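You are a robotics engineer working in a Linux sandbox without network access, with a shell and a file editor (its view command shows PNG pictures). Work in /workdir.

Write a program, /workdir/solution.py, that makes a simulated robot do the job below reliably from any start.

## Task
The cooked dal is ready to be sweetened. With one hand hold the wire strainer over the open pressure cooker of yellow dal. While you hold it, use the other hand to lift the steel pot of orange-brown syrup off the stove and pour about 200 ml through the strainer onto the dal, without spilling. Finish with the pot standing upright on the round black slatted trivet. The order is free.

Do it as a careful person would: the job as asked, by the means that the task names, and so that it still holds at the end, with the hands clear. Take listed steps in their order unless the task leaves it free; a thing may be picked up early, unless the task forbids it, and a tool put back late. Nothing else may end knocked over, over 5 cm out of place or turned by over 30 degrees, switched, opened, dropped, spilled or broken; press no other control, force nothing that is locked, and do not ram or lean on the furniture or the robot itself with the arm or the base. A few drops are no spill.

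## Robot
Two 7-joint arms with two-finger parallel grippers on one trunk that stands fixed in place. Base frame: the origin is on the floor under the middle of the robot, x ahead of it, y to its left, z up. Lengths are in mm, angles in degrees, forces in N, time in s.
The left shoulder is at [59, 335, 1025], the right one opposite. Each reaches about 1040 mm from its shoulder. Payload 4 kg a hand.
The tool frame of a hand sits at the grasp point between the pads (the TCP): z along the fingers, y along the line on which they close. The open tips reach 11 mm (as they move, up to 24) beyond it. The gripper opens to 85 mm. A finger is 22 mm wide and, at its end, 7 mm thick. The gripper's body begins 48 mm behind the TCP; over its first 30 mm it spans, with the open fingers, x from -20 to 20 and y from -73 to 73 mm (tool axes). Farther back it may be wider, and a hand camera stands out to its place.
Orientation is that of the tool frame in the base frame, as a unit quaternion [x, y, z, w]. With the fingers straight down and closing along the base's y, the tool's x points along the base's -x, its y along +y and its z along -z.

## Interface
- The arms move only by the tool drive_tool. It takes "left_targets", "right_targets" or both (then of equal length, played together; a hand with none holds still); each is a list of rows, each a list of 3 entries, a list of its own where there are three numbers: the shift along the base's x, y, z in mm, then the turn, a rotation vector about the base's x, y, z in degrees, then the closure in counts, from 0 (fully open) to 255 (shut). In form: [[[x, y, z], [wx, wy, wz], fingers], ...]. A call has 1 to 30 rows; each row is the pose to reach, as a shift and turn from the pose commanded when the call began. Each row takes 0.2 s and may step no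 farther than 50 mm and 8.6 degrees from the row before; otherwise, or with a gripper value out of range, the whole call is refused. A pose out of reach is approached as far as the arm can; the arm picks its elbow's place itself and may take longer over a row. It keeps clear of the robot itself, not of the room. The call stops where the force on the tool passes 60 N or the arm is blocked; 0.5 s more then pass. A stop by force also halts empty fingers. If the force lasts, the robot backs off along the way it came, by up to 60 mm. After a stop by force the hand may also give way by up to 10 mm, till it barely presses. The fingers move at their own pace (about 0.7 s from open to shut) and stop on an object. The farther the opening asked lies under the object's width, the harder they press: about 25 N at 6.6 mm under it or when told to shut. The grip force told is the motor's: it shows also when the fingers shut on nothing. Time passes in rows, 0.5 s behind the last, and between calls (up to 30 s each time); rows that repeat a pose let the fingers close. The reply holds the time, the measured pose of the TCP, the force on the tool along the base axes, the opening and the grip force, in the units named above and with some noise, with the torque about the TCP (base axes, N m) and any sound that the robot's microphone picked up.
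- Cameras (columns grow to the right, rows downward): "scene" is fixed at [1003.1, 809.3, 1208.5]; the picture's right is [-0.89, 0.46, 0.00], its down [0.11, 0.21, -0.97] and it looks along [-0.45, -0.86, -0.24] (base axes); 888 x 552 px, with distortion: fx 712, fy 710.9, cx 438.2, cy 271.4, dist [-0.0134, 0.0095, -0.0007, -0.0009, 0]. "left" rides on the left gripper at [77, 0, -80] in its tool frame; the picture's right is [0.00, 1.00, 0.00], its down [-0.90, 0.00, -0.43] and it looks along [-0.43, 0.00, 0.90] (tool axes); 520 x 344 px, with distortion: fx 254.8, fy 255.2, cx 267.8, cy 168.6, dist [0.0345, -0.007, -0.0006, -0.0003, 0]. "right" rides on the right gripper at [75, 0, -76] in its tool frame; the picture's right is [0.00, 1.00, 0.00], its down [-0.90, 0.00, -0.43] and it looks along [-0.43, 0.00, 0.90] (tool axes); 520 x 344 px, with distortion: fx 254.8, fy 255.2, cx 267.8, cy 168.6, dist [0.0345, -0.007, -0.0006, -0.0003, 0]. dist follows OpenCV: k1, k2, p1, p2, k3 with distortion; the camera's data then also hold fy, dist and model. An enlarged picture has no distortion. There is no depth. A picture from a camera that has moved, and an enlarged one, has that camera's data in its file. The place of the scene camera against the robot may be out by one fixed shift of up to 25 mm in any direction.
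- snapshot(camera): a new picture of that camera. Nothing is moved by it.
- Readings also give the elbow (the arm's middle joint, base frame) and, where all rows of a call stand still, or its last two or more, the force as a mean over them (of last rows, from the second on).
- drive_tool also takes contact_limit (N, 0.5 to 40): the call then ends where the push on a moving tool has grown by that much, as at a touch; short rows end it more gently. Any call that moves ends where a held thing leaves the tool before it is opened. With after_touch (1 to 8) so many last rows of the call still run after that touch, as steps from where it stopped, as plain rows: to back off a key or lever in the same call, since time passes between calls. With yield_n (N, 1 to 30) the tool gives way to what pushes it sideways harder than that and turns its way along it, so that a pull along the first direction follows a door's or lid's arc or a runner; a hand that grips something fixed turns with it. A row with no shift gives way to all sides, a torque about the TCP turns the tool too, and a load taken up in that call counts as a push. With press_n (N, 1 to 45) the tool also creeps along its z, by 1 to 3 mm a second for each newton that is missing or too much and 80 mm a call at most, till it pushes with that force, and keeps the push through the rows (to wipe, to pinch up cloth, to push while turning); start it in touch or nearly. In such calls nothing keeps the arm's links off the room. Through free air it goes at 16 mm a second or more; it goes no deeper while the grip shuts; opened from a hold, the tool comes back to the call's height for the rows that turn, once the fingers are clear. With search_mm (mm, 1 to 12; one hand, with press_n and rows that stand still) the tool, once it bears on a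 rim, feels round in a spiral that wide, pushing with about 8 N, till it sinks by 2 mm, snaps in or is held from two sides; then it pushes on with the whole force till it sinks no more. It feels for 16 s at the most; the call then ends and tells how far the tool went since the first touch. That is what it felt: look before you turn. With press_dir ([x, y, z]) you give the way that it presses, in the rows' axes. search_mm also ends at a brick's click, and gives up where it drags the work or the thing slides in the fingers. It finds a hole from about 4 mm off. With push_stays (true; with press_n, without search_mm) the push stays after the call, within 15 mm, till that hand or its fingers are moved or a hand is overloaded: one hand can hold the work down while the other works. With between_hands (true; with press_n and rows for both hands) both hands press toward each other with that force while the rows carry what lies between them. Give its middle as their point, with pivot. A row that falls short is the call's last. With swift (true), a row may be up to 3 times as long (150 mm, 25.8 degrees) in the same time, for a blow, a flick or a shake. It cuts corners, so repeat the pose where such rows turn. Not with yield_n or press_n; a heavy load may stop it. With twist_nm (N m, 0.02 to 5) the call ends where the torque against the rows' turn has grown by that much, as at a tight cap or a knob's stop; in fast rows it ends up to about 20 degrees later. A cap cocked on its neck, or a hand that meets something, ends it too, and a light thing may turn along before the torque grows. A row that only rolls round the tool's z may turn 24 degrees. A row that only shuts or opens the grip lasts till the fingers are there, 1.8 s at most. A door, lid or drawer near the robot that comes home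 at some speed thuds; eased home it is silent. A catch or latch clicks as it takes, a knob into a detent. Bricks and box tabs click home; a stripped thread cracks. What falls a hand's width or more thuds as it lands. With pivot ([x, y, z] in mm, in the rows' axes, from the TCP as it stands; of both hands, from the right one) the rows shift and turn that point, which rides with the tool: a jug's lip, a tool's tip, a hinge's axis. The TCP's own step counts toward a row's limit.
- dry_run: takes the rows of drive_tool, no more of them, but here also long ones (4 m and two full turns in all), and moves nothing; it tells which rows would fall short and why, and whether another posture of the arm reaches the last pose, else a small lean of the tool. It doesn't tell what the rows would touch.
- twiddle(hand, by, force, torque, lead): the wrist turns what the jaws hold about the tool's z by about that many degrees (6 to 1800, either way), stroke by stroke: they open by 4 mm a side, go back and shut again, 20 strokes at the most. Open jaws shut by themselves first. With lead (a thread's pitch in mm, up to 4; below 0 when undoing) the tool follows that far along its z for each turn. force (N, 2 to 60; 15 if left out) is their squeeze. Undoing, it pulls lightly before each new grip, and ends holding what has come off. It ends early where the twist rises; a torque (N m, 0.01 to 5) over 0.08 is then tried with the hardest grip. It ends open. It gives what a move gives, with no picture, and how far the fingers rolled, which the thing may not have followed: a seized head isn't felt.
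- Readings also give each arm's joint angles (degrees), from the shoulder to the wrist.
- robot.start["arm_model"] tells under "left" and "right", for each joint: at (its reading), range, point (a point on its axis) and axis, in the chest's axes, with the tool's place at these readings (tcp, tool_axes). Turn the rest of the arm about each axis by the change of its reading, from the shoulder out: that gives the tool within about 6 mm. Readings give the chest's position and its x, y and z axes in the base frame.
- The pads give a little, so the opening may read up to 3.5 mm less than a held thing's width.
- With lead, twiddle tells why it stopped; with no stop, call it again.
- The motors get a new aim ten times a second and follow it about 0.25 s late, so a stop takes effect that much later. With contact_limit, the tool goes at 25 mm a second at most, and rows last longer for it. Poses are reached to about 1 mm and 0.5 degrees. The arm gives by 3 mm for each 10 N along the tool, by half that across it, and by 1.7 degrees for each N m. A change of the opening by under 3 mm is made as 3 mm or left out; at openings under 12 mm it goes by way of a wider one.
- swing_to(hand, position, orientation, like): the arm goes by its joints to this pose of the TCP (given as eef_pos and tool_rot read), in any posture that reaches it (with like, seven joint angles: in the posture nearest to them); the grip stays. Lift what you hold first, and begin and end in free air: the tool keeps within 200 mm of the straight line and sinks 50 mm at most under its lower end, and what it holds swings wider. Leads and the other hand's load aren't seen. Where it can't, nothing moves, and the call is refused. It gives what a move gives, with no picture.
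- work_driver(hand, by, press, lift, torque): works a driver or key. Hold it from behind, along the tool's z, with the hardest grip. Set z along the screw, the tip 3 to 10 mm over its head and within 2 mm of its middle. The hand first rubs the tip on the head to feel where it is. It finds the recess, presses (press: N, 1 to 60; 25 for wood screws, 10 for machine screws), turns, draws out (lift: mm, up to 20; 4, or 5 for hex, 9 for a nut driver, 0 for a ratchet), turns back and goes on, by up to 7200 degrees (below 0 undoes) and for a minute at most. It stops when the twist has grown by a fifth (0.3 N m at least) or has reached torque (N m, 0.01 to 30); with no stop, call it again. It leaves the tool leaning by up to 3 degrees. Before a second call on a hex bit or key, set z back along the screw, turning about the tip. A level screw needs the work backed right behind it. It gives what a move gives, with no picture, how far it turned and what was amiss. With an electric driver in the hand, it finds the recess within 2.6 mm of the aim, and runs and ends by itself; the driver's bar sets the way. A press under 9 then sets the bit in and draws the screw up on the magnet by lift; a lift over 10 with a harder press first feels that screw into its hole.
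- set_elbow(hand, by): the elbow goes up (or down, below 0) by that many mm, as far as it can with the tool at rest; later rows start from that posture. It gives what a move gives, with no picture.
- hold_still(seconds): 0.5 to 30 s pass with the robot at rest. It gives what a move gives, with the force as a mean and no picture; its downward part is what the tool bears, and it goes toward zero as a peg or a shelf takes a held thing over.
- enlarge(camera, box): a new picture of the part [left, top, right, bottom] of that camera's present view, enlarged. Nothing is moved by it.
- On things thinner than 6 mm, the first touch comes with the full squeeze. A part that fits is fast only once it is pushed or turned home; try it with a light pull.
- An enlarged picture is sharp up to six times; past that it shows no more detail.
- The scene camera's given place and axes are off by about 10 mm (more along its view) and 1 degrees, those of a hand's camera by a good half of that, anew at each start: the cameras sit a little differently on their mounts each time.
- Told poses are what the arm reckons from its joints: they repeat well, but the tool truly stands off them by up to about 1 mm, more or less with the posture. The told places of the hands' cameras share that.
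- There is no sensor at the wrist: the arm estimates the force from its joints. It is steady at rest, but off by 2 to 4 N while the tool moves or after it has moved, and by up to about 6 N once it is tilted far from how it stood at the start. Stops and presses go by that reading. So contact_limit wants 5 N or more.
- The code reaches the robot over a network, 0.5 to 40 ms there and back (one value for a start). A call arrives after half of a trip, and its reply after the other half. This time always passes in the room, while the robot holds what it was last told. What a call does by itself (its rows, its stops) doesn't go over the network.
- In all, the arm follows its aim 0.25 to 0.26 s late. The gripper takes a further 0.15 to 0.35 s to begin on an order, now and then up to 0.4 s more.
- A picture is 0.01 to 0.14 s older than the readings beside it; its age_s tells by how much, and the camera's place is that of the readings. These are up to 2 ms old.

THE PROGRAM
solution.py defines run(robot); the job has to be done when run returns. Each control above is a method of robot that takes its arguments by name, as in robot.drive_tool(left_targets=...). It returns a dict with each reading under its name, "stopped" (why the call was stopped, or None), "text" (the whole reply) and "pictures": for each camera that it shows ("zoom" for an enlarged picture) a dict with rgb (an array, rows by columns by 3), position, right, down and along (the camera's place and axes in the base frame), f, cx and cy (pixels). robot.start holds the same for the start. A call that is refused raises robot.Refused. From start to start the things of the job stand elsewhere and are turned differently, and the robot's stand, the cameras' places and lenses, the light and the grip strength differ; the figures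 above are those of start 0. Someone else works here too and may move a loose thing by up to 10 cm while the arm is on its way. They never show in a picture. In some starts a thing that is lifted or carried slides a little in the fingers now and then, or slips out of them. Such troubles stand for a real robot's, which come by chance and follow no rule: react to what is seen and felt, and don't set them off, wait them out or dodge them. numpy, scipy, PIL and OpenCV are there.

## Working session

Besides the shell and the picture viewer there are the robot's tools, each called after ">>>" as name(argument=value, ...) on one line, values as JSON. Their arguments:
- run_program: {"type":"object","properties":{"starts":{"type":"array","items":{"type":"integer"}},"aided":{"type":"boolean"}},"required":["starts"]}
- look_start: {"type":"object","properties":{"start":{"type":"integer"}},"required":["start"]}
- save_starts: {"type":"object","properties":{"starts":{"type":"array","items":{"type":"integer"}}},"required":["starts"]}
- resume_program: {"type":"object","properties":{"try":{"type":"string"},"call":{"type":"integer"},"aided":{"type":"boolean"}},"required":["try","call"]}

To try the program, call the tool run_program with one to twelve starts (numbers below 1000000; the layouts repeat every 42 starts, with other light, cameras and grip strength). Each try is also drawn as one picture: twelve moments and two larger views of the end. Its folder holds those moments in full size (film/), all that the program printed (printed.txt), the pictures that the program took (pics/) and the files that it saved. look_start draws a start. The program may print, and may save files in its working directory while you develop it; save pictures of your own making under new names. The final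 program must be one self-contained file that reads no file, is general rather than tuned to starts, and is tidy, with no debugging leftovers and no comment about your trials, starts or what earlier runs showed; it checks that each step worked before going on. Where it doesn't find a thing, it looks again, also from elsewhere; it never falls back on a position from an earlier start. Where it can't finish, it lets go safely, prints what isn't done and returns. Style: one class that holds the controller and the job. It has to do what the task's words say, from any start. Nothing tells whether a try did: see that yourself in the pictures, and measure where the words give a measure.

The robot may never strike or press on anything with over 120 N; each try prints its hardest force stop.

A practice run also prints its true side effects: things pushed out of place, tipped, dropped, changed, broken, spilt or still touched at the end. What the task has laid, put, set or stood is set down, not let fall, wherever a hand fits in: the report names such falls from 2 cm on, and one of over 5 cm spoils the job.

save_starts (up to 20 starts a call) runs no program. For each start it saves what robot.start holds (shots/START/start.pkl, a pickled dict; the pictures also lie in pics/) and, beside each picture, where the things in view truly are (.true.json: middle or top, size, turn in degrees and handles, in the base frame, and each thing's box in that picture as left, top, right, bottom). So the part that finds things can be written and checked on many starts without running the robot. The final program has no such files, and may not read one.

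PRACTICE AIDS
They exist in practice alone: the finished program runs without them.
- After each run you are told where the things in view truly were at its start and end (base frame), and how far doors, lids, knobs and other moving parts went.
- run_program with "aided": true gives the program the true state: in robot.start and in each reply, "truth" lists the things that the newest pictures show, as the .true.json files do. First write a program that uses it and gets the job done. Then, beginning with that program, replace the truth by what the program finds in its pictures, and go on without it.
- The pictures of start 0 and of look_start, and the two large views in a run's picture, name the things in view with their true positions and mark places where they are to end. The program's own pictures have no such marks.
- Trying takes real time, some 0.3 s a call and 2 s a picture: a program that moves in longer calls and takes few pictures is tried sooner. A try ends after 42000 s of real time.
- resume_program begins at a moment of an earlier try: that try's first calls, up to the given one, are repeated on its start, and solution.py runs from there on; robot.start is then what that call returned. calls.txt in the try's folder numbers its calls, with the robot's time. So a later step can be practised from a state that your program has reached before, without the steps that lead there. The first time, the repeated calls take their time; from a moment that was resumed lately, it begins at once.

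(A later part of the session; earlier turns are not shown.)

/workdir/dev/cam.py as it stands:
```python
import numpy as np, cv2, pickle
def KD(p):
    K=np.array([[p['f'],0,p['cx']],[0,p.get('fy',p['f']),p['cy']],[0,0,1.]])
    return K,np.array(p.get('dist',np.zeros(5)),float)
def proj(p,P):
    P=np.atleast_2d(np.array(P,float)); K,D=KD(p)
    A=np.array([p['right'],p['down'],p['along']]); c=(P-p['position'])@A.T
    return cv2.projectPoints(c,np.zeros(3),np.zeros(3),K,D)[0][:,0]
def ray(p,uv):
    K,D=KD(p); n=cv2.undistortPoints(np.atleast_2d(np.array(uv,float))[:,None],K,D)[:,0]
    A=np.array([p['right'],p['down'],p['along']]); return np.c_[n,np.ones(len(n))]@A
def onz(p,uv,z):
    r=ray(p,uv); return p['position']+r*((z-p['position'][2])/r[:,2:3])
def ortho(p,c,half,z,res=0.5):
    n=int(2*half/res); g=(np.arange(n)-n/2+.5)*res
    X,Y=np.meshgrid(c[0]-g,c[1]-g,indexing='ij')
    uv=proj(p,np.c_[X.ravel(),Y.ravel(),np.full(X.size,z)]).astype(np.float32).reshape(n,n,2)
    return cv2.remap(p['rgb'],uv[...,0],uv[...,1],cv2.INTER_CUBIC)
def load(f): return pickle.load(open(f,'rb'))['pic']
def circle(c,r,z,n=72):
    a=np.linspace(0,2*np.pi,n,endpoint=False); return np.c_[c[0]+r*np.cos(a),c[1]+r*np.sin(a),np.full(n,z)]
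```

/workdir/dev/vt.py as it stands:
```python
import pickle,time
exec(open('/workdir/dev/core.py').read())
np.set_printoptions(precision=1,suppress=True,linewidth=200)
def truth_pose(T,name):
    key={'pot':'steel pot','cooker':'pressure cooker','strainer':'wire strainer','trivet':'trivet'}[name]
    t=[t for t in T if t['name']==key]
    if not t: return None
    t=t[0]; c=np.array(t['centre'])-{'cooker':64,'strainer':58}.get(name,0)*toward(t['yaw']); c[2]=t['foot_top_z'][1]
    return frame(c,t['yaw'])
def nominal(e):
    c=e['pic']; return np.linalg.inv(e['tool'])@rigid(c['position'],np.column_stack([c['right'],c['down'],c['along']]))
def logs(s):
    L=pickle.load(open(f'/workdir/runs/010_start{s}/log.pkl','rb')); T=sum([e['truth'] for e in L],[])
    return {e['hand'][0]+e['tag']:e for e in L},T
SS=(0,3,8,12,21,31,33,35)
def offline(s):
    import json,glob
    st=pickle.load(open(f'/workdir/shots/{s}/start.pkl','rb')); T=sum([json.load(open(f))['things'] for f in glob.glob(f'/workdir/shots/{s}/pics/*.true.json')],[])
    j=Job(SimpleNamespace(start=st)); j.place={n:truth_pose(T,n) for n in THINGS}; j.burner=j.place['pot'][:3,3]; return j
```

```bash
cd /workdir && sed -n 420,760p dev/core.py
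```

```text
        steps.append(np.mean(slope * on_wall * in_picture(view, pixels), axis=1))
    step = np.mean(steps, axis=0)
    return levels[np.argmax(step)] if step.max() > 0.012 else None


class Job:
    """Drives the robot through the job. A step that goes wrong raises RuntimeError."""

    HAND_OF = {"strainer": "left", "trivet": "left", "pot": "right", "cooker": "right"}

    def __init__(self, robot):
        self.robot, self.readings = robot, robot.start
        self.closure = {"left": OPEN, "right": OPEN}
        self.arm, self.mount = {}, {}
        for hand in self.closure:
            model, camera = robot.start["arm_model"][hand], robot.start["pictures"][hand]
            joints = np.array(model["point"])
            self.arm[hand] = SimpleNamespace(
                shoulder=joints[1] + robot.start["chest position"], upper=norm(joints[3] - joints[1]),
                fore=norm(joints[5] - joints[3]), hand=norm(model["tcp"] - joints[5]),
                sense=-np.sign(np.dot(model["axis"][6], model["tool_axes"][2])))
            axes = np.column_stack([camera["right"], camera["down"], camera["along"]])
            self.mount[hand] = inv(self.tool(hand)) @ rigid(camera["position"], axes)
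        self.worktop = USUAL_WORKTOP
        self.place = {}  # where each thing was last seen standing
        self.held = {}  # the pose in its tool's frame of each thing in a hand
        self.disturbed = set()  # things that have to be found anew before they are taken
        self.strainer_home = self.burner = self.plan = None
        self.full_ml = self.left_ml = 0.0
        self.pouring_begun = self.pot_on_trivet = False
        self.strainer_at_home = True

    # The arms

    def tool(self, hand):
        return rigid(self.readings[f"{hand}_eef_pos"], Rotation.from_quat(self.readings[f"{hand}_tool_rot"]).as_matrix())

    def outreach(self, hand, tool):
        """The way from the shoulder to the wrist."""
        return backed(tool, self.arm[hand].hand)[:3, 3] - self.arm[hand].shoulder

    def elbow(self, hand, tool):
        arm, out = self.arm[hand], self.outreach(hand, tool)
        along = np.clip((arm.upper ** 2 - arm.fore ** 2 + out @ out) / (2 * norm(out)), -arm.upper, arm.upper)
        upward = unit(np.cross(np.cross(out, UP), out))
        return arm.shoulder + along * unit(out) + np.sqrt(arm.upper ** 2 - along ** 2) * upward

    def twist(self, hand, tool):
        return wrap(camera_bearing(tool) - bearing(self.outreach(hand, tool)))

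    def ease(self, hand, tool):
        """How far a pose is from the arm's limits and from a straight wrist, roughly in mm."""
        out = self.outreach(hand, tool)
        bend = angle_between(self.arm[hand].shoulder + out - self.elbow(hand, tool), tool[:3, 2])
        return min(715 - norm(out), norm(out[:2]) - 230, 3 * (bend - 12), 3 * (112 - bend),
                   3 * (165 - abs(self.twist(hand, tool))))

    def within_reach(self, hand, tool, near=300.0, far=690.0):
        """The pose shifted level, if need be, so that the wrist is neither too near nor too far."""
        out = self.outreach(hand, tool)
        flat = out * (1, 1, 0)
        wanted = np.clip(norm(flat), near, np.sqrt(max(far ** 2 - out[2] ** 2, near ** 2)))
        return shifted(tool, unit(flat) * wanted - flat)

    def limb(self, hand, tool):
        """Spheres that cover a hand and its forearm."""
        wrist, elbow = self.arm[hand].shoulder + self.outreach(hand, tool), self.elbow(hand, tool)
        return np.vstack([placed(tool, HAND), *([*(wrist + t * (elbow - wrist)), 55] for t in (0.25, 0.5, 0.75, 1))])

    def room_gap(self, spheres):
        """The least gap between spheres and the cooker, the stove or the worktop."""
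        points, cooker = spheres[:, :3], self.place["cooker"]
        gaps = [points[:, 2] - self.worktop, box_gap(points, *(self.burner + STOVE_BOX)),
                drum_gap(points, cooker[:3, 3], COOKER_RADIUS),
                box_gap(apply(inv(cooker), points), (-152, -28, -50), (278, 28, -8))]
        return np.min(np.min(gaps, axis=0) - spheres[:, 3])

    def path_to(self, hand, goal):
        """Closely spaced poses to the goal; the hand turns the way round that its last joint allows."""
        start = self.tool(hand)
        ends = [self.outreach(hand, pose) for pose in (start, goal)]
        yaw = wrap(camera_bearing(goal) - camera_bearing(start))
        twist = self.arm[hand].sense * self.readings[f"{hand}_joint angles"][6]
        twist += yaw - wrap(bearing(ends[1]) - bearing(ends[0]))
        if abs(twist) > 190:
            yaw -= 360 * np.sign(twist)
        rest = turn_between(start, frame(yaw=-yaw) @ goal)
        near, far = min(280, *(norm(out[:2]) for out in ends)), max(690, *(norm(out) for out in ends))
        return [self.within_reach(hand, rigid(start[:3, 3] + t * (goal - start)[:3, 3],
                                              rotation(t * yaw * UP) @ rotation(t * rest) @ start[:3, :3]), near, far)
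                for t in np.linspace(0, 1, 41)]

    def drive(self, hand, poses, touch=None):
        """Plays poses, one a row. Tells whether it was ended by the touch (N) that was asked for."""
        base = self.tool(hand)
        limit = {"contact_limit": touch} if touch else {}
        for first in range(0, len(poses), 30):
            rows = [[(pose - base)[:3, 3].tolist(), turn_between(base, pose).tolist(), self.closure[hand]]
                    for pose in poses[first:first + 30]]
            self.readings = self.robot.drive_tool(**{f"{hand}_targets": rows}, **limit)
            self.check_loads()
            if self.readings["stopped"]:
                if touch:
                    return True
                raise RuntimeError(f"the {hand} arm was {self.readings['stopped']}")
            base = poses[first + len(rows) - 1]
        return False

    def move(self, hand, goal, pace=BRISK, slack=5.0):
        for _ in range(3):
            self.drive(hand, paced(self.path_to(hand, goal), pace))
            if distance(self.tool(hand), goal) < slack and norm(turn_between(self.tool(hand), goal)) < 0.4 * slack:
                return
        raise RuntimeError(f"the {hand} arm cannot get to {np.round(goal[:3, 3])}")

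    def pass_by(self, hand, goal, pace=BRISK):
        """Moves to a way point, or as near to it as the arm can come."""
        slack = 8.0 if hand == "right" and "pot" in self.held else 30.0
        self.move(hand, self.within_reach(hand, goal, 200.0, 712.0), pace, slack)

    def lift_to(self, hand, height, pace=BRISK):
        lift = height - self.tool(hand)[2, 3]
        if lift > 5:
            self.pass_by(hand, shifted(self.tool(hand), lift * UP), pace)

    def feel_toward(self, hand, goal, pace, force, slack):
        """Moves till the goal or a touch, twice if the touch comes early; tells whether it got near."""
        for _ in range(2):
            self.drive(hand, paced(self.path_to(hand, goal), pace), touch=force)
            if distance(self.tool(hand), goal) < slack:
                return True
        return False

    def set_fingers(self, hand, *closures):
        self.closure[hand] = closures[-1]
        rows = [[[0, 0, 0], [0, 0, 0], closure] for closure in closures]
        self.readings = self.robot.drive_tool(**{f"{hand}_targets": rows})

    def wait(self, seconds):
        self.readings = self.robot.hold_still(seconds=seconds)
        self.check_loads()

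    def has_hold(self, hand):
        return 6.0 < self.readings[f"{hand}_gripper_width"] < 22.0

    def check_loads(self):
        for name in list(self.held):
            if not self.has_hold(self.HAND_OF[name]):
                self.place[name] = self.pose_of(name)
                del self.held[name]
                raise RuntimeError(f"the {name} slipped out of the fingers")

    def rise(self, hand):
        """Takes an empty hand straight up, over everything on the worktop, and opens it."""
        self.lift_to(hand, self.worktop + 290)
        if self.closure[hand] != OPEN:
            self.set_fingers(hand, OPEN)

    def stand_back(self, hand):
        """Takes a hand, with what it holds, out of the other's way."""
        if hand == "right" and "pot" in self.held:
            self.lift_to(hand, self.tool_for("pot", self.plan.staging)[2, 3], CARRY)
            self.pass_by(hand, self.tool_for("pot", self.plan.staging), CARRY)
        elif hand == "left" and "strainer" in self.held:
            self.carry_over("strainer", self.strainer_home, self.place["cooker"][2, 3] + 85)
        else:
            self.rise(hand)
            shoulder = self.arm[hand].shoulder
            side = np.sign(shoulder[1])
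            twist = np.clip(self.twist(hand, self.tool(hand)), -90, 90)
            place = shoulder * (1, 1, 0) + 400 * toward(15 * side) + (self.worktop + 330) * UP
            self.pass_by(hand, frame(place, 15 * side + twist, roll=180))

    def carry_over(self, name, pose, height):
        """Lifts a thing to a height and carries it level to above a pose."""
        hand, above = self.HAND_OF[name], self.tool_for(name, shifted(pose, (height - pose[2, 3]) * UP))
        self.lift_to(hand, above[2, 3], CARRY)
        self.pass_by(hand, above, CARRY)

    # Looking

    def look(self, hand, at=None, radius=None):
        """A picture from a hand; with a place and a radius, an enlarged one of that part."""
        if at is None:
            return make_view(self.robot.snapshot(camera=hand)["pictures"][hand], self.tool(hand))
        whole = make_view(self.robot.start["pictures"][hand], self.tool(hand))
        camera, size = whole.tool @ self.mount[hand], np.array(whole.grey.shape[::-1])
        pixels = project(whole, camera, at + arc(radius)[:, :3])
        half = size * min(np.max(np.ptp(pixels, axis=0) / size), 1.0) / 2
        middle = np.clip((pixels.min(axis=0) + pixels.max(axis=0)) / 2, half, size - half)
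        box = [int(value) for value in (*(middle - half), *(middle + half))]
        return make_view(self.robot.enlarge(camera=hand, box=box)["pictures"]["zoom"], whole.tool)

    def vantage(self, hand, target, side, dip, away, roll, pan=0.0):
        """A tool pose from which the camera has the target in view, above the fingers."""
        sight = frame(target, bearing(target - self.arm[hand].shoulder) + side, dip, roll) @ frame((-away, 0, 0))
        on_sight = frame(yaw=pan, pitch=10) @ frame(yaw=-90, roll=-90) @ inv(self.mount[hand])
        for _ in range(5):
            tool = sight @ on_sight
            position = sight[:3, 3] + (self.within_reach(hand, tool, near=330.0) - tool)[:3, 3]
            sight = rigid(position, swing(sight[:3, 0], target - position) @ sight[:3, :3])
        return self.within_reach(hand, sight @ on_sight, near=330.0)

    def search(self, hand, *names):
        """Looks over the worktop from one place after another till the things are found."""
        side, missing = np.sign(self.arm[hand].shoulder[1]), set(names)
        lookouts = [(560, 230, 0), (880, 0, 180), (540, 0, 0), (540, 450, 0), (520, -200, 0), (800, 300, 100)]
        if hand == "left":
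            lookouts.append(lookouts.pop(1))
        self.rise(hand)
        for x, y, height in lookouts:
            target = np.array([x, side * y, self.worktop + height])
            self.pass_by(hand, self.vantage(hand, target, 0, 50 if height else 80, 520 - height, 0))
            view = self.look(hand)
            for name in sorted(missing):
                around = target * (1, 1, 0) + (self.worktop + THINGS[name].height) * UP
                pose = detect(view, self.mount[hand], name, around, 420)
                if pose is not None:
                    self.place[name] = pose
                    missing.remove(name)
            if not missing:
                return
        raise RuntimeError(f"cannot find the {' or the '.join(sorted(missing))}")

    def middle_of(self, name):
        return apply(self.place[name], (58 if name in ("strainer", "cooker") else 0, 0, 0))

    def find(self, name):
        """Takes a close look at a thing where it was last seen, and searches for it if it is gone."""
        hand = self.HAND_OF[name]
        self.rise(hand)
        for _ in range(2):
            around = self.middle_of(name)
            on_stove = name == "pot" and around[0] > self.burner[0] + STOVE_BOX[0, 0]
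            around[2] = self.worktop + (POT_HEIGHT if name == "pot" and not on_stove else THINGS[name].height)
            self.pass_by(hand, self.vantage(hand, around, 0, 55 if on_stove else 80, 370, 0))
            pose = detect(self.look(hand), self.mount[hand], name, around, 200)
            if pose is not None:
                self.place[name] = pose
                return
            self.search(hand, name)
        raise RuntimeError(f"cannot get a good look at the {name}")

    def stands_still(self, view, hand, name, least=0.5):
        """Whether a thing is where it was last seen; if so, its place is refined."""
        rocking = 5 if tilt_of(self.place[name]) > 5 else 0
        spread = (6, 6, 1, rocking, 0, 2 if THINGS[name].turns else 0)
        pose, _, share = fit([view], self.mount[hand], self.place[name], outline_of(name), spread, reaches=(9, 5, 3, 2))
        if share < least or distance(pose, self.place[name]) > 9:
            return False
        self.place[name] = without_roll(pose)
        return True

    def calibrate(self, name, sights, radius):
        """Fits a camera's mount and a thing's pose to views from several sides, and returns the views."""
        hand, seen = self.HAND_OF[name], []
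        for sight in sights:
            self.pass_by(hand, self.vantage(hand, self.middle_of(name), *sight))
            view = self.look(hand, self.middle_of(name), radius)
            pose = detect(view, self.mount[hand], name, self.place[name][:3, 3], 60)
            if pose is not None:
                seen.append((view, pose))
        if len(seen) >= 3:
            views, poses = zip(*seen)
            spread = (20, 20, 20, 0.3, 0.3 + tilt_of(poses[0]) / 3, 5 if THINGS[name].turns else 0)
            start = rigid(np.mean(poses, axis=0)[:3, 3], poses[0][:3, :3])
            pose, mount, share = fit(views, self.mount[hand], start, outline_of(name), spread,
                                     mount_spread=(4, 4, 10, 0.6, 0.6, 0.6), reaches=(22, 12, 6, 3, 2, 2))
            if share > 0.6:
                self.place[name], self.mount[hand] = pose, mount
                return views
        raise RuntimeError(f"cannot measure where the {name} is")

    def pose_of(self, name):
        return self.tool(self.HAND_OF[name]) @ self.held[name]

    def tool_for(self, name, pose):
        return pose @ inv(self.held[name])

    def check_seat(self, name):
        """Measures how a thing sits in the fingers now, and returns the picture."""
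        hand = self.HAND_OF[name]
        view, outline = self.look(hand), HANDLE if name == "strainer" else outline_of(name)
        spread = (4, 1, 4, 2, 6, 1) if name == "strainer" else (8, 8, 8, 4, 4, 0)
        turns = [(0, 0, 0)] + [turn for a in (3.5, -3.5, 7, -7) for turn in ((a, 0, 0), (0, a, 0))]
        best_share, best = 0.45, None
        for turn in turns + [(0, a, 0) for a in (12, -12, 18, -18)]:
            guess = view.tool @ rigid((0, 0, 0), rotation(turn)) @ self.held[name]
            pose, _, share = fit([view], self.mount[hand], guess, outline, spread, reaches=(7, 3, 2))
            if share > best_share + 0.05:
                best_share, best = share, pose
            if share > 0.82:
                break
        if best is None:
            raise RuntimeError(f"cannot see how the {name} sits in the fingers")
        self.held[name] = inv(view.tool) @ best
        return view

    def measure_syrup(self, views, pots):
        level = syrup_level(views, self.mount["right"], pots)
        if level is None:
            raise RuntimeError("cannot see the syrup's level")
        return volume_under(level, tilt_of(pots[0]))

    def gauge(self):
        """The syrup in the pot that the hand holds."""
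        view = self.check_seat("pot")
        return self.measure_syrup([view], [self.pose_of("pot")])

    # Planning

    def plan_pour(self):
        """Where to hold the strainer and from which side to pour, with both arms at ease and apart."""
        cooker, options = self.place["cooker"][:3, 3], []
        grip = inv(self.held["pot"]) if "pot" in self.held else self.grip_for_pot()[1]
        steepest = tilt_for_volume(self.full_ml - WANTED_ML - TAIL_ML)
        for offset, handle, heading in product((0, 15, 30), range(60, 121, 10), range(70, 131, 10)):
            ring = cooker + offset * toward(bearing(self.arm["left"].shoulder - cooker)) + 27 * UP
            staging = frame((*(ring - (POT_RADIUS + 130) * toward(heading))[:2], self.burner[2] + 28), heading)
            left = self.tool_for("strainer", frame(ring, handle))
            rights = [pot @ grip for pot in (staging, *(pouring_pose(ring, heading, t) for t in (0, steepest)))]
            gap = spheres_gap(self.limb("left", left), self.limb("right", rights[-1]))
            margin = min(self.ease("left", left), gap - 40, *(self.ease("right", right) for right in rights))
            score = min(margin, 25) + 0.1 * margin - 0.2 * offset - 0.05 * abs(heading - handle)
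            options.append((score, SimpleNamespace(ring=ring, handle=handle, heading=heading, staging=staging)))
        self.plan = max(options, key=lambda option: option[0])[1]

    def strainer_over_cooker(self, lift=0.0):
        return self.tool_for("strainer", frame(self.plan.ring + lift * UP, self.plan.handle))

    def make_way(self, grip, *tools):
        """Holds the strainer as near over the cooker as the way of the right arm and the pot allows."""
        stops = [np.vstack([self.limb("right", tool), placed(tool @ inv(grip), BODIES["pot"])]) for tool in tools]
        way = np.vstack([a + t * (b - a) for a, b in zip(stops, stops[1:]) for t in np.linspace(0, 1, 8)])
        for aside in range(0, 601, 20):
            goal = self.within_reach("left", shifted(self.strainer_over_cooker(50), (0, aside, 0)), 240.0, 705.0)
            strainer = placed(goal @ self.held["strainer"], BODIES["strainer"])
            if spheres_gap(self.limb("left", goal), way) > 70 and spheres_gap(strainer, way) > 25:
                break
        self.lift_to("left", goal[2, 3], CARRY)
        self.pass_by("left", goal, CARRY)
```

```bash
cd /workdir && sed -n 760,1020p dev/core.py; cat dev/hooks.py; cat dev/r4.py; cat dev/mk.py
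```

```text
        self.pass_by("left", goal, CARRY)

    def grip_for_pot(self):
        """The firmest grip on the standing pot that the arm can reach and lift."""
        centre, options = self.place["pot"][:3, 3], []
        outward = bearing(centre - self.arm["right"].shoulder)
        slants = ((64, 35), (63, 35), (62, 35), (62, 38), (61, 38), (60, 40))
        for aside, slant in product((0, 25, -25, 50, -50, 75), slants):
            grip = pot_grip(*slant)
            heading = outward + aside - bearing(-backed(grip, self.arm["right"].hand)[:3, 3])
            tool = frame(centre, heading) @ grip
            margin = min(self.ease("right", tool), self.ease("right", backed(tool, 65)), self.room_gap(placed(tool, HAND)))
            options.append((min(margin, 7), tool, grip))
        return max(options, key=lambda option: option[0])[1:]

    def grip_for_strainer(self):
        """The grip with the most lean that the hand has room for: lean gives reach at the cooker."""
        def margin(lean):
            tool = self.place["strainer"] @ strainer_grip(lean)
            return min(self.room_gap(placed(tool, HAND[1:])), self.ease("left", tool) + 10, 20)

        grip = strainer_grip(max((25, 20, 15, 10, 5, 0), key=margin))
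        return self.place["strainer"] @ grip, grip

    def spot_on_trivet(self):
        """The pot's pose on the trivet: its flange clear of the stove, the hand clear of everything."""
        centre = self.place["trivet"][:3, 3] + POT_HEIGHT * UP
        flange = arc(POT_RADIUS, spacing=8.0)[:, :4] * (1, 1, 1, 0)
        spots = [centre + offset * toward(a) for offset in (0, 4, 8, 12, 16, 20) for a in range(0, 360, 30)]
        spot = max(spots, key=lambda s: min(self.room_gap(placed(frame(s), flange)), 8) - 0.1 * norm(s - centre))

        def margin(heading):
            tool = self.tool_for("pot", frame(spot, heading))
            gap = self.room_gap(placed(tool, HAND))
            return min(gap, self.ease("right", tool), self.ease("right", shifted(tool, 160 * UP)) + 40, 45)

        return frame(spot, max(range(-30, 181, 5), key=lambda h: margin(h) - 0.02 * abs(h - 80)))

    # Taking and leaving

    def take(self, name, grip_for, stand_off):
        """Brings the open fingers round a thing, looking again on the way, and shuts them."""
        hand = self.HAND_OF[name]
        self.disturbed.add(name)
        ready = backed(grip_for()[0], stand_off)
        self.rise(hand)
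        self.closure[hand] = AJAR
        if ready[2, 3] < self.worktop + 230:
            self.pass_by(hand, shifted(ready, (self.worktop + 240 - ready[2, 3]) * UP))
        self.pass_by(hand, ready, CARRY)
        if not self.stands_still(self.look(hand), hand, name):
            raise RuntimeError(f"the {name} is no longer where it was")
        goal, grip = grip_for()
        self.move(hand, backed(goal, 45), GENTLE)
        if self.feel_toward(hand, goal, GENTLE, 9, 3) and self.stands_still(self.look(hand), hand, name):
            self.set_fingers(hand, 150, 185, SHUT, SHUT)
            if self.has_hold(hand):
                self.held[name] = inv(grip)
                return
        self.let_go(name)
        raise RuntimeError(f"the {name} was not between the fingers")

    def lift_off(self, name, *shifts):
        """Lifts a thing a little; if it does not follow the fingers, it is set down again."""
        hand, seat = self.HAND_OF[name], self.held[name]
        path = [shifted(self.tool(hand), by) for by in (0 * UP, *shifts)]
        self.drive(hand, paced(path, (5.0, 1.0, 2)))
        self.check_seat(name)
        if angle_between(seat[:3, 2], self.held[name][:3, 2]) > 8:
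            self.drive(hand, paced(path[::-1], (5.0, 1.0, 2)))
            self.let_go(name)
            raise RuntimeError(f"the {name} turned in the fingers")

    def let_go(self, name):
        hand = self.HAND_OF[name]
        if name in self.held:
            self.place[name] = self.pose_of(name)
            del self.held[name]
        if self.closure[hand] != AJAR:
            self.set_fingers(hand, 185, 150, AJAR, AJAR)
        self.pass_by(hand, backed(self.tool(hand), 65), GENTLE)

    def lower_onto(self, name, pose, press):
        """Lowers a thing till it stands at a pose; tells whether nothing stopped it sooner."""
        hand = self.HAND_OF[name]
        self.check_seat(name)
        self.move(hand, self.tool_for(name, shifted(pose, 12 * UP)), GENTLE)
        return self.feel_toward(hand, self.tool_for(name, shifted(pose, -press * UP)), CREEP, 7, press + 5)

    # The steps of the job

    def survey(self):
        self.stand_back("left")
        self.search("right", "cooker", "pot")
        sights = [(-25, 48, 290, 60, -12), (25, 45, 290, 60, 12), (0, 58, 280, -10, 0), (-10, 45, 290, -80, 0)]
        views = self.calibrate("pot", sights, 125)
        self.burner = self.place["pot"][:3, 3]
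        pots = [fit([view], self.mount["right"], self.place["pot"], outline_of("pot"), (3, 3, 3, 0, 0, 0))[0]
                for view in views]
        self.full_ml = self.left_ml = self.measure_syrup(views, pots)
        self.find("cooker")
        self.stand_back("right")
        self.search("left", "strainer", "trivet")
        sights = [(0, 85, 300, -10, 0), (60, 62, 300, 20, 0), (-60, 62, 300, -20, 0), (0, 80, 320, 100, 0)]
        self.calibrate("strainer", sights, 190)
        self.worktop = self.place["strainer"][2, 3] - STRAINER_HEIGHT
        self.find("trivet")
        self.strainer_home = self.place["strainer"]

    def take_strainer(self):
        if "strainer" in self.disturbed:
            self.stand_back("right")
            self.find("strainer")
        self.take("strainer", self.grip_for_strainer, 70)
        self.strainer_at_home = False
        self.lift_off("strainer", 20 * UP)

    def take_pot(self):
        if "pot" in self.disturbed:
            self.stand_back("left")
            self.find("pot")
        if "strainer" in self.held:
            self.plan_pour()
            tool, grip = self.grip_for_pot()
            self.make_way(grip, self.tool("right"), backed(tool, 65), tool, self.plan.staging @ grip)
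        self.take("pot", self.grip_for_pot, 65)
        inward = toward(bearing(-self.outreach("right", self.tool("right"))))
        self.lift_off("pot", 16 * UP, 30 * UP + 14 * inward)

    def line_up(self):
        """Brings the strainer into the cooker's mouth and the pot's lip over the strainer."""
        self.plan_pour()
        self.make_way(inv(self.held["pot"]), self.tool("right"), self.tool_for("pot", self.plan.staging))
        self.stand_back("right")
        self.pass_by("left", self.strainer_over_cooker(50), CARRY)
        if not self.stands_still(self.check_seat("strainer"), "left", "cooker"):
            self.pass_by("left", self.strainer_over_cooker(200), CARRY)
            before = self.place["cooker"]
            seen = detect(self.look("left"), self.mount["left"], "cooker", before[:3, 3], 200)
            if seen is None:
                self.stand_back("left")
                raise RuntimeError("cannot see the cooker under the strainer")
            if distance(seen, before) > 9:
                self.place["cooker"] = seen
                raise RuntimeError("the cooker is no longer where it was")
            self.pass_by("left", self.strainer_over_cooker(50), CARRY)
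        self.move("left", self.strainer_over_cooker(), GENTLE)
        self.check_seat("pot")
        self.move("right", self.tool_for("pot", pouring_pose(self.plan.ring, self.plan.heading, 0)), CARRY)

    def steady_strainer(self):
        """Brings the strainer back under the lip if it has slid in the fingers."""
        self.check_seat("strainer")
        if norm(self.pose_of("strainer")[:3, 3] - self.plan.ring) > 6:
            self.move("left", self.strainer_over_cooker(), GENTLE)

    def tilt_pot(self, end, pace):
        start = tilt_of(self.pose_of("pot"))
        tilts = np.linspace(start, end, int(abs(end - start) / 2) + 2)[1:]
        path = [self.tool_for("pot", pouring_pose(self.plan.ring, self.plan.heading, tilt)) for tilt in tilts]
        self.drive("right", paced([self.tool("right")] + path, pace))

    def pour(self):
        """Tilts the pot on, a little ahead of the flow, till its level has sunk by the amount."""
        self.steady_strainer()
        self.check_seat("pot")
        try:
            self.tilt_pot(tilt_for_volume(self.left_ml + 160), TIPPING)
            self.left_ml = self.gauge()
            if not self.pouring_begun:
                self.full_ml, self.pouring_begun = self.left_ml, True
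            aim = self.full_ml - WANTED_ML
            self.steady_strainer()
            self.tilt_pot(tilt_for_volume(self.left_ml + 20), GENTLE)
            for _ in range(16):
                if self.left_ml < aim + AFTERFLOW_ML:
                    break
                self.tilt_pot(tilt_for_volume(max(self.left_ml - HEAD_ML, aim - TAIL_ML)), POURING)
                self.steady_strainer()
                self.left_ml = self.gauge()
        finally:
            if "pot" in self.held:
                self.tilt_pot(0, TIPPING)
        self.wait(2)
        self.left_ml = self.gauge()

    def return_strainer(self):
        self.stand_back("right")
        self.check_seat("strainer")
        self.stand_back("left")
        self.pass_by("left", self.tool_for("strainer", shifted(self.strainer_home, 50 * UP)), CARRY)
        if not self.lower_onto("strainer", self.strainer_home, 0.5):
            raise RuntimeError("something is in the strainer's place")
        self.let_go("strainer")
        self.strainer_at_home = True
        self.rise("left")

    def watch_trivet(self):
        """Aims the left camera at the trivet from the side that the pot leaves free, and returns its picture."""
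        centre = self.place["trivet"][:3, 3]
        self.rise("left")
        self.pass_by("left", self.vantage("left", centre, -60 - bearing(centre - self.arm["left"].shoulder), 42, 400, 0))
        return self.look("left", centre, 150)

    def set_pot_down(self):
        self.stand_back("right")
        self.watch_trivet()
        self.check_seat("pot")
        spot = self.spot_on_trivet()
        self.carry_over("pot", spot, self.plan.staging[2, 3])
        self.move("right", self.tool_for("pot", shifted(spot, 50 * UP)), CARRY)
        self.look("left", self.place["trivet"][:3, 3], 150)
        if not self.lower_onto("pot", spot, 7):
            raise RuntimeError("something is in the pot's way")
        self.look("left", self.place["trivet"][:3, 3], 150)
        self.let_go("pot")
        self.rise("right")
        self.look("left", self.place["trivet"][:3, 3] + 40 * UP, 150)
        self.pot_on_trivet = True

    def poured_ml(self):
        return self.full_ml - self.left_ml

    def work(self):
        """Does what is left of the job."""
        if self.strainer_home is None:
            self.survey()
        for _ in range(3):
            if self.poured_ml() > WANTED_ML - SHORT_ML:
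                break
            if "strainer" not in self.held:
                self.take_strainer()
            if "pot" not in self.held:
                self.take_pot()
            self.line_up()
            self.pour()
        self.put_away()

    def put_away(self):
        if not self.strainer_at_home:
            if "strainer" not in self.held:
                self.take_strainer()
            self.return_strainer()
        if not self.pot_on_trivet:
            if "pot" not in self.held:
                self.take_pot()
            self.set_pot_down()

    def keep_trying(self, task, times):
        for _ in range(times):
            try:
                task()
                return True
            except (RuntimeError, self.robot.Refused) as trouble:
                print(f"Trouble: {trouble}.")
        return False

    def run(self):
        self.keep_trying(self.work, TROUBLES)

# ---------------- dev hooks (not part of the final program)
import sys, random, pickle, time, base64, zlib, traceback
np.set_printoptions(precision=1, suppress=True, linewidth=200)
KEY={'pot':'steel pot','cooker':'pressure cooker','strainer':'wire strainer','trivet':'trivet'}
LOG=open('log.txt','w')
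class Stop(BaseException): pass
class Proxy:
    def __init__(s, robot, start, n=0, limit=3600):
        s.r=robot; s.start=start; s.Refused=robot.Refused; s.n=n; s.t0=time.time(); s.limit=limit; s.truth={}; s.last=None; s.trace=open('trace.txt','w')
        for t in start.get('truth') or []: s.truth[t['name']]=t
    def __getattr__(s,name):
        f=getattr(s.r,name)
        def call(**k):
            if time.time()-s.t0>s.limit: raise Stop('watchdog')
            t=time.time(); r=f(**k); s.n+=1; s.last=r
            for x in r.get('truth') or []: s.truth[x['name']]=x
            h='left' if 'left_targets' in k or k.get('camera')=='left' or k.get('hand')=='left' else 'right'
            st=[x.name for x in traceback.extract_stack()[:-1] if x.name not in('run','<module>')][-5:]
            s.trace.write(f"{s.n} {name[:5]} {h[0]} {'>'.join(st)} n{len(k.get(h+'_targets',[]))} t{r.get('clock',0):.1f} real{time.time()-t:.1f} p{np.array(r.get(h+'_eef_pos',[0]))} q{np.round(r.get(h+'_joint angles',[0])).astype(int)} w{r.get(h+'_gripper_width')} g{r.get(h+'_grasp_force')} F{np.array(r.get(h+'_force',[0]))} {r.get('stopped') or ''}\n"); s.trace.flush()
            return r
        return call
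class Dev(Job):
    def true(s,name):
        t=s.robot.truth.get(KEY[name])
        if not t: return None
        c=np.array(t['centre'])-{'cooker':64,'strainer':58}.get(name,0)*toward(t['yaw']); c[2]=t['foot_top_z'][1]
        return frame(c,t['yaw']),t['tilt']
    def report(s,tag,*names):
        o=f'[{s.robot.n} t{s.readings["clock"]:.0f} r{time.time()-s.robot.t0:.0f}] {tag}'
        for n in names:
            p=s.pose_of(n) if n in s.held else s.place.get(n); t=s.true(n)
            if p is None: continue
            o+=f' | {n[:4]} '+(f'{p[:3,3]} yaw {bearing(p[:3,0]):.0f} tilt {tilt_of(p):.1f}' if t is None else f'err {p[:3,3]-t[0][:3,3]} yaw {wrap(bearing(p[:3,0])-bearing(t[0][:3,0])) if THINGS[n].turns==360 else 0:.0f} tilt {tilt_of(p):.1f}/{t[1]}')
        LOG.write(o+'\n'); LOG.flush()
    def look(s,hand,*a):
        v=Job.look(s,hand,*a); st=[x.name for x in traceback.extract_stack()[:-1]][-2:]
        pickle.dump(dict(pic=list(s.robot.last['pictures'].values())[0],tool=v.tool,hand=hand,mount=s.mount[hand],truth=list(s.robot.truth.values()),place=s.place,held=s.held,where=st,width=s.readings[hand+'_gripper_width']),open(f'v{s.robot.n:03d}_{hand[0]}_{st[-1]}.pkl','wb'))
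        return v
    def stands_still(s,view,hand,name,*a):
        sh=fit([view], s.mount[hand], s.place[name], outline_of(name), (6,6,1,0,0,2 if THINGS[name].turns else 0), reaches=(9,5,3,2))[2]
        r=Job.stands_still(s,view,hand,name,*a); s.report(f'still {r} {sh:.2f}',name); return r
    def check_seat(s,name):
        old=s.held[name]; v=Job.check_seat(s,name); d=inv(old)@s.held[name]
        s.report(f'seat {norm(d[:3,3]):.1f}mm {turn_between(np.eye(4),d)[:2]} w{s.readings[s.HAND_OF[name]+"_gripper_width"]} g{s.readings[s.HAND_OF[name]+"_grasp_force"]:.0f}',name); return v
    def calibrate(s,name,*a):
        v=Job.calibrate(s,name,*a); s.report('cal',name); return v
    def find(s,name): Job.find(s,name); s.report('find',name)
    def measure_syrup(s,v,p):
        r=Job.measure_syrup(s,v,p); s.report(f'syrup {r:.0f} at {tilt_of(p[0]):.1f} hold {volume_at_tilt(tilt_of(p[0])):.0f} F{s.readings["right_force"][2]} {s.readings["left_force"][2]}'); return r
    def keep_trying(s,task,times):
        def t():
            try: task()
            except (RuntimeError,s.robot.Refused) as e:
                s.report('TROUBLE '+'>'.join(x.name for x in traceback.extract_tb(e.__traceback__)[2:])+' '+str(e)[:150]); raise
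        return Job.keep_trying(s,t,times)
    def mark(s,tag):
        d={k:v for k,v in s.__dict__.items() if k!='robot'}; d['readings']={k:v for k,v in s.readings.items() if k!='pictures'}
        st=dict(s.robot.start); st['pictures']={k:{**p,'rgb':p['rgb']*0} for k,p in st['pictures'].items()}
        pickle.dump((d,st,s.robot.n),open(f'mark_{tag}.pkl','wb')); s.report('MARK '+tag)
def make(robot,limit=3600):
    if 'STATE' in globals():
        d,st,n=pickle.loads(zlib.decompress(base64.b64decode(STATE))); j=Dev.__new__(Dev); j.__dict__.update(d); j.robot=Proxy(robot,st,n,limit); return j
    return Dev(Proxy(robot,robot.start,0,limit))
def steps(j,*names):
    try:
        for n in names:
            (getattr(j,n) if isinstance(n,str) else (lambda:n(j)))(); j.mark(n if isinstance(n,str) else n.__name__)
    except (Exception,Stop): print(traceback.format_exc()[-900:]); j.mark('fail')
def marked(cls,*names):
    for n in names:
        def f(s,*a,_f=getattr(cls,n),_n=n):
            r=_f(s,*a); s.mark(f'{s.robot.n:03d}_{_n}'); return r
        f.__name__=n; setattr(cls,n,f)
marked(Dev,'survey','take_strainer','take_pot','line_up','pour','return_strainer','set_pot_down')
def dry(s):
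    s.steady_strainer(); s.check_seat('pot'); base=s.tool('right')
    rows=[s.tool_for('pot',pouring_pose(s.plan.ring,s.plan.heading,t)) for t in range(4,49,4)]
    r=s.robot.dry_run(right_targets=[[(p-base)[:3,3].tolist(),turn_between(base,p).tolist(),255] for p in rows]); s.report('dry '+r['text'][:150].replace('\n',' '))
    s.stands_still(s.look('left'),'left','cooker')
    s.left_ml=s.full_ml-200
Dev.pour=dry
_take=Dev.take_strainer
def take2(s):
    _take(s)
    if distance(s.place['strainer'],s.strainer_home)>20:
        if random.Random().random()<0.5: s.strainer_home=frame(s.place['strainer'][:3,3],bearing(s.place['strainer'][:3,0])); print('home = moved place')
        else: print('home = first place')
Dev.take_strainer=take2
def run(robot):
    j=make(robot,1800); steps(j,'run')
# usage: mk.py main.py [mark.pkl]
import sys,base64,zlib,pickle
s=open('/workdir/dev/core.py').read()+open('/workdir/dev/hooks.py').read()
if len(sys.argv)>2:
    b=open(sys.argv[2],'rb').read(); s+=f'STATE={base64.b64encode(zlib.compress(b))!r}\n'; print('resume at call',pickle.loads(b)[2])
open('/workdir/solution.py','w').write(s+open(sys.argv[1]).read()); compile(open('/workdir/solution.py').read(),'s','exec')
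```

```bash
cd /workdir && cat dev/g1.py; ls runs | tr '\n' ' '; python3 dev/g1.py 014_start20 014_start2 014_start3 014_start6 2>&1 | cut -c1-220
```

```text
exec(open('/workdir/dev/vt.py').read())
import glob,sys
for run in sys.argv[1:]:
    print(run); first=None
    for f in sorted(glob.glob(f'/workdir/runs/{run}/v*_r_check_seat.pkl')):
        e=pickle.load(open(f,'rb')); v=make_view(e['pic'],e['tool']); best=None
        for a in ((0,0,0),(4,0,0),(-4,0,0),(0,4,0),(0,-4,0),(8,0,0),(-8,0,0),(0,8,0),(0,-8,0)):
            p,_,sh=fit([v],e['mount'],e['tool']@rigid((0,0,0),rotation(a))@e['held']['pot'],outline_of('pot'),(8,8,8,4,4,0),reaches=(7,3,2))
            if best is None or sh>best[1]+.02: best=p,sh
        H=inv(e['tool'])@best[0]
        if first is None: first=e['held']['pot']
        def edge(H):
            P=apply(H,arc(90,spacing=.2,height=-1)[:,:3]); P=P[norm(P,axis=1)<60]; return P[np.argmin(np.abs(P[:,0]))]
        print('  ',f.split('/')[-1][:4],'turn(tool axes)',turn_between(first,H),'centre',(H-first)[:3,3],'edge@x0',edge(H),'nominal',edge(first),'w',e['width'],round(best[1],2))
003_start0 004_start0 005_start3 005_start37 006_start1 006_start2 006_start4 006_start5 006_start6 006_start7 006_start8 006_start9 007_start0 008_start4 008_start5 009_start5 010_start0 010_start12 010_start21 010_start3 010_start31 010_start33 010_start35 010_start8 011_start0 011_start2 011_start33 011_start34 012_start0 012_start2 012_start20 012_start34 013_start20 014_start0 014_start2 014_start20 014_start27 014_start3 014_start34 014_start39 014_start6 014_start20
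   v049 turn(tool axes) [0.4 0.  0.3] centre [-0.6 -0.8 -0.3] edge@x0 [  0.    7.4 -19. ] nominal [  0.    7.8 -19.9] w 15.2 0.85
   v055 turn(tool axes) [-3.2  0.   0.6] centre [-3.2  0.8  7.2] edge@x0 [  0.1   7.1 -14.6] nominal [  0.    7.8 -19.9] w 15.2 0.93
   v058 turn(tool axes) [-3.  -0.   0.4] centre [-3.3  0.7  7.6] edge@x0 [  0.1   6.9 -14.1] nominal [  0.    7.8 -19.9] w 15.2 0.96
   v077 turn(tool axes) [-3.  -0.   0.4] centre [-3.2  0.7  8.1] edge@x0 [  0.1   7.  -13.4] nominal [  0.    7.8 -19.9] w 15.2 0.97
   v081 turn(tool axes) [-3.1  0.   0.3] centre [-3.1  0.9  7.8] edge@x0 [  0.    7.1 -14.2] nominal [  0.    7.8 -19.9] w 15.2 0.98
014_start2
   v049 turn(tool axes) [-0.3 -0.  -0.2] centre [-1.5 -0.2  0.9] edge@x0 [  0.1   7.5 -18.6] nominal [  0.    7.8 -19.9] w 16.4 0.89
   v057 turn(tool axes) [-1.1 -6.9  1. ] centre [-0.7 -0.5  0.8] edge@x0 [  0.1   6.5 -20.6] nominal [  0.    7.8 -19.9] w 16.4 0.57
   v060 turn(tool axes) [-8.2 -2.9 -0.4] centre [-7.7  3.9 14.6] edge@x0 [  0.1   6.4 -12.1] nominal [  0.    7.8 -19.9] w 16.4 0.96
   v080 turn(tool axes) [-6.9 -4.3 -2.4] centre [-7.7  3.9 14.5] edge@x0 [  0.    6.2 -12.5] nominal [  0.    7.8 -19.9] w 16.4 0.91
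014_start3
   v049 turn(tool axes) [0.2 0.2 0.1] centre [-0.1  0.1  0.9] edge@x0 [  0.    8.  -18.6] nominal [  0.    7.8 -19.9] w 16.0 0.84
   v055 turn(tool axes) [-0.4  0.4 -0.6] centre [-0.7  0.4  4.6] edge@x0 [ -0.1   7.8 -15.9] nominal [  0.    7.8 -19.9] w 15.6 0.96
   v058 turn(tool axes) [-0.4  0.4 -0.5] centre [-0.8  0.3  4.8] edge@x0 [  0.1   7.7 -15.6] nominal [  0.    7.8 -19.9] w 15.6 0.95
   v089 turn(tool axes) [-3.8  1.3 -0.7] centre [-2.2  2.  11.9] edge@x0 [  0.1   7.3 -12.2] nominal [  0.    7.8 -19.9] w 15.2 0.97
014_start6
   v049 turn(tool axes) [-2.4  1.9 -0. ] centre [-0.7  0.6  4.6] edge@x0 [ -0.   7. -18.] nominal [  0.    7.8 -19.9] w 16.7 0.92
   v058 turn(tool axes) [-2.6  3.3  1.1] centre [-1.4  0.4  7.2] edge@x0 [  0.1   7.3 -13.9] nominal [  0.    7.8 -19.9] w 16.7 0.98
   v061 turn(tool axes) [-2.6  3.1  1.2] centre [-1.3  0.3  6.9] edge@x0 [  0.1   7.2 -14.4] nominal [  0.    7.8 -19.9] w 16.7 0.98
   v080 turn(tool axes) [-2.6  3.4  1.1] centre [-1.6  0.5  7.2] edge@x0 [  0.    7.4 -14. ] nominal [  0.    7.8 -19.9] w 16.7 0.98
```

```bash
cd /workdir && cat dev/a4.py | head -80; cat dev/geo.py | head -60; cat runs/014_start20/log.txt | cut -c1-200
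```

```text
import sys,json,glob; sys.path.insert(0,'dev')
from cam import *
def rect(p,c,yaw,z,hx,hy,res):
    gx=np.arange(-hx,hx,res); gy=np.arange(hy,-hy,-res); X,Y=np.meshgrid(gx,gy); a=np.radians(yaw)
    P=np.c_[c[0]+X.ravel()*np.cos(a)-Y.ravel()*np.sin(a),c[1]+X.ravel()*np.sin(a)+Y.ravel()*np.cos(a),np.full(X.size,z)]
    uv=proj(p,P).astype(np.float32).reshape(*X.shape,2); im=cv2.remap(p['rgb'],uv[...,0],uv[...,1],cv2.INTER_CUBIC)
    for x in range(-hx//20*20,hx,20):
        for y in range(-hy//20*20,hy,20): cv2.circle(im,(int((x+hx)/res),int((hy-y)/res)),2 if x or y else 4,(255,0,0),-1)
    return im
o=[]
for s in (2,7):
    d=pickle.load(open(f'runs/006_start{s}/strz.pkl','rb')); t=[t for t in d['truth'] if t['name']=='wire strainer'][0]
    o.append(rect(d['pic'],t['centre'],t['yaw'],848,160,64,0.32))
r=[]
for s in (2,6):
    st=pickle.load(open(f'shots/{s}/start.pkl','rb')); t=[t for t in json.load(open(f'shots/{s}/pics/000_right.true.json'))['things'] if t['name']=='pressure cooker'][0]
    r.append(rect(st['pictures']['right'],t['centre'],t['yaw'],915,250,150,1.0))
cv2.imwrite('dev/o.png',np.vstack(o+[np.hstack(r)])[...,::-1])
def Rz(a): return Rot.from_euler('z',a,degrees=True).as_matrix()
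def Ry(a): return Rot.from_euler('y',a,degrees=True).as_matrix()
def dirv(a): return np.array([np.cos(np.radians(a)),np.sin(np.radians(a)),0])
def pot_grip(phi,gam,dep,s0=7):
    f,g=np.radians([phi,gam]); u=np.array([np.cos(f),0,-np.sin(f)]); n=np.array([np.sin(f),0,np.cos(f)]); t=np.array([0,1.,0])
    z=np.cos(g)*u+np.sin(g)*t; x=-np.sin(g)*u+np.cos(g)*t
    T=np.array([-90,0,-1.])+dep*u+s0*t
    w=18.5*np.sin(f)-4*np.cos(f)+1.5
    return T-24*z+11*x+n*w/2, np.column_stack([x,np.cross(z,x),z]), u
[13 t24 r65] cal | pot err [ 1.2 -1.3  0.6] yaw 0 tilt 0.1/0
[13 t24 r65] syrup 491 at 0.1 hold 1089 F-0.6 -0.1
[15 t28 r76] find | cook err [ 1.3 -1.4 -0.1] yaw -0 tilt 0.0/0
[26 t49 r131] cal | stra err [ 0.4  0.7 -0.8] yaw 1 tilt 0.0/0
[29 t53 r142] find | triv err [ 1.1  0.2 -2. ] yaw 0 tilt 0.0/0
[29 t53 r142] MARK 029_survey
[33 t61 r159] still True 0.93 | stra err [ 0.1 -0.7 -0.6] yaw 1 tilt 0.0/0
[36 t65 r168] still True 0.77 | stra err [ 0.3 -2.4 -0.3] yaw 1 tilt 0.0/0
[39 t69 r178] seat 0.2mm [ 0.  -0.4] w13.6 g36 | stra err [ 0.1 -0.8 -0.8] yaw -0 tilt 0.2/0
[39 t69 r178] MARK 039_take_strainer
[43 t80 r211] still True 0.83 | pot err [ 1.2 -1.   0.9] yaw 0 tilt 0.1/0
[46 t84 r222] still True 0.92 | pot err [ 1.  -1.1  0.6] yaw 0 tilt 0.1/0
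[49 t89 r364] seat 1.0mm [-0.  -0.5] w15.2 g37 | pot err [ 1.1 -0.8 -0.8] yaw 0 tilt 0.4/0
[49 t89 r364] MARK 049_take_pot
[53 t101 r881] seat 17.0mm [  0.  -12.3] w14.0 g37 | stra err [  0.8  -3.3 -50.7] yaw 1 tilt 12.3/16
[53 t101 r881] still True 0.57 | cook err [0.4 1.5 0.2] yaw 1 tilt 0.0/0
[55 t103 r894] seat 8.0mm [1.  2.8] w15.2 g36 | pot err [-0.   1.6 -6.2] yaw 0 tilt 2.6/3
[56 t106 r905] MARK 056_line_up
[57 t106 r908] seat 6.6mm [ 5.6 -1. ] w14.0 g37 | stra err [-6.5 -0.8 -9.2] yaw -4 tilt 5.9/4
[58 t106 r910] seat 0.5mm [-0.  -0.1] w15.2 g36 | pot err [ 0.3  0.2 -1.7] yaw 0 tilt 0.4/0
[59 t106 r910] dry every row is in reach
[60 t106 r911] still True 0.58 | cook err [0.1 1.9 0.2] yaw 1 tilt 0.0/0
[63 t110 r929] seat 3.2mm [-2.7 -1.3] w14.0 g38 | stra err [-3.3 -0.6 -9.7] yaw -1 tilt 3.9/4
[67 t119 r974] seat 0.7mm [-0.1 -0.6] w14.0 g36 | stra err [ -5.7   0.3 -10.6] yaw -2 tilt 0.8/5
[73 t130 r1016] MARK 073_return_strainer
[77 t137 r1041] seat 0.6mm [-0.  -0.1] w15.2 g37 | pot err [ 0.3  0.4 -1.2] yaw 0 tilt 0.0/0
[81 t146 r1078] seat 0.4mm [-0.1  0.2] w15.2 g37 | pot err [ 1.2  0.1 -2.2] yaw 0 tilt 0.7/1
[89 t158 r1114] MARK 089_set_pot_down
[89 t158 r1114] MARK run
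```

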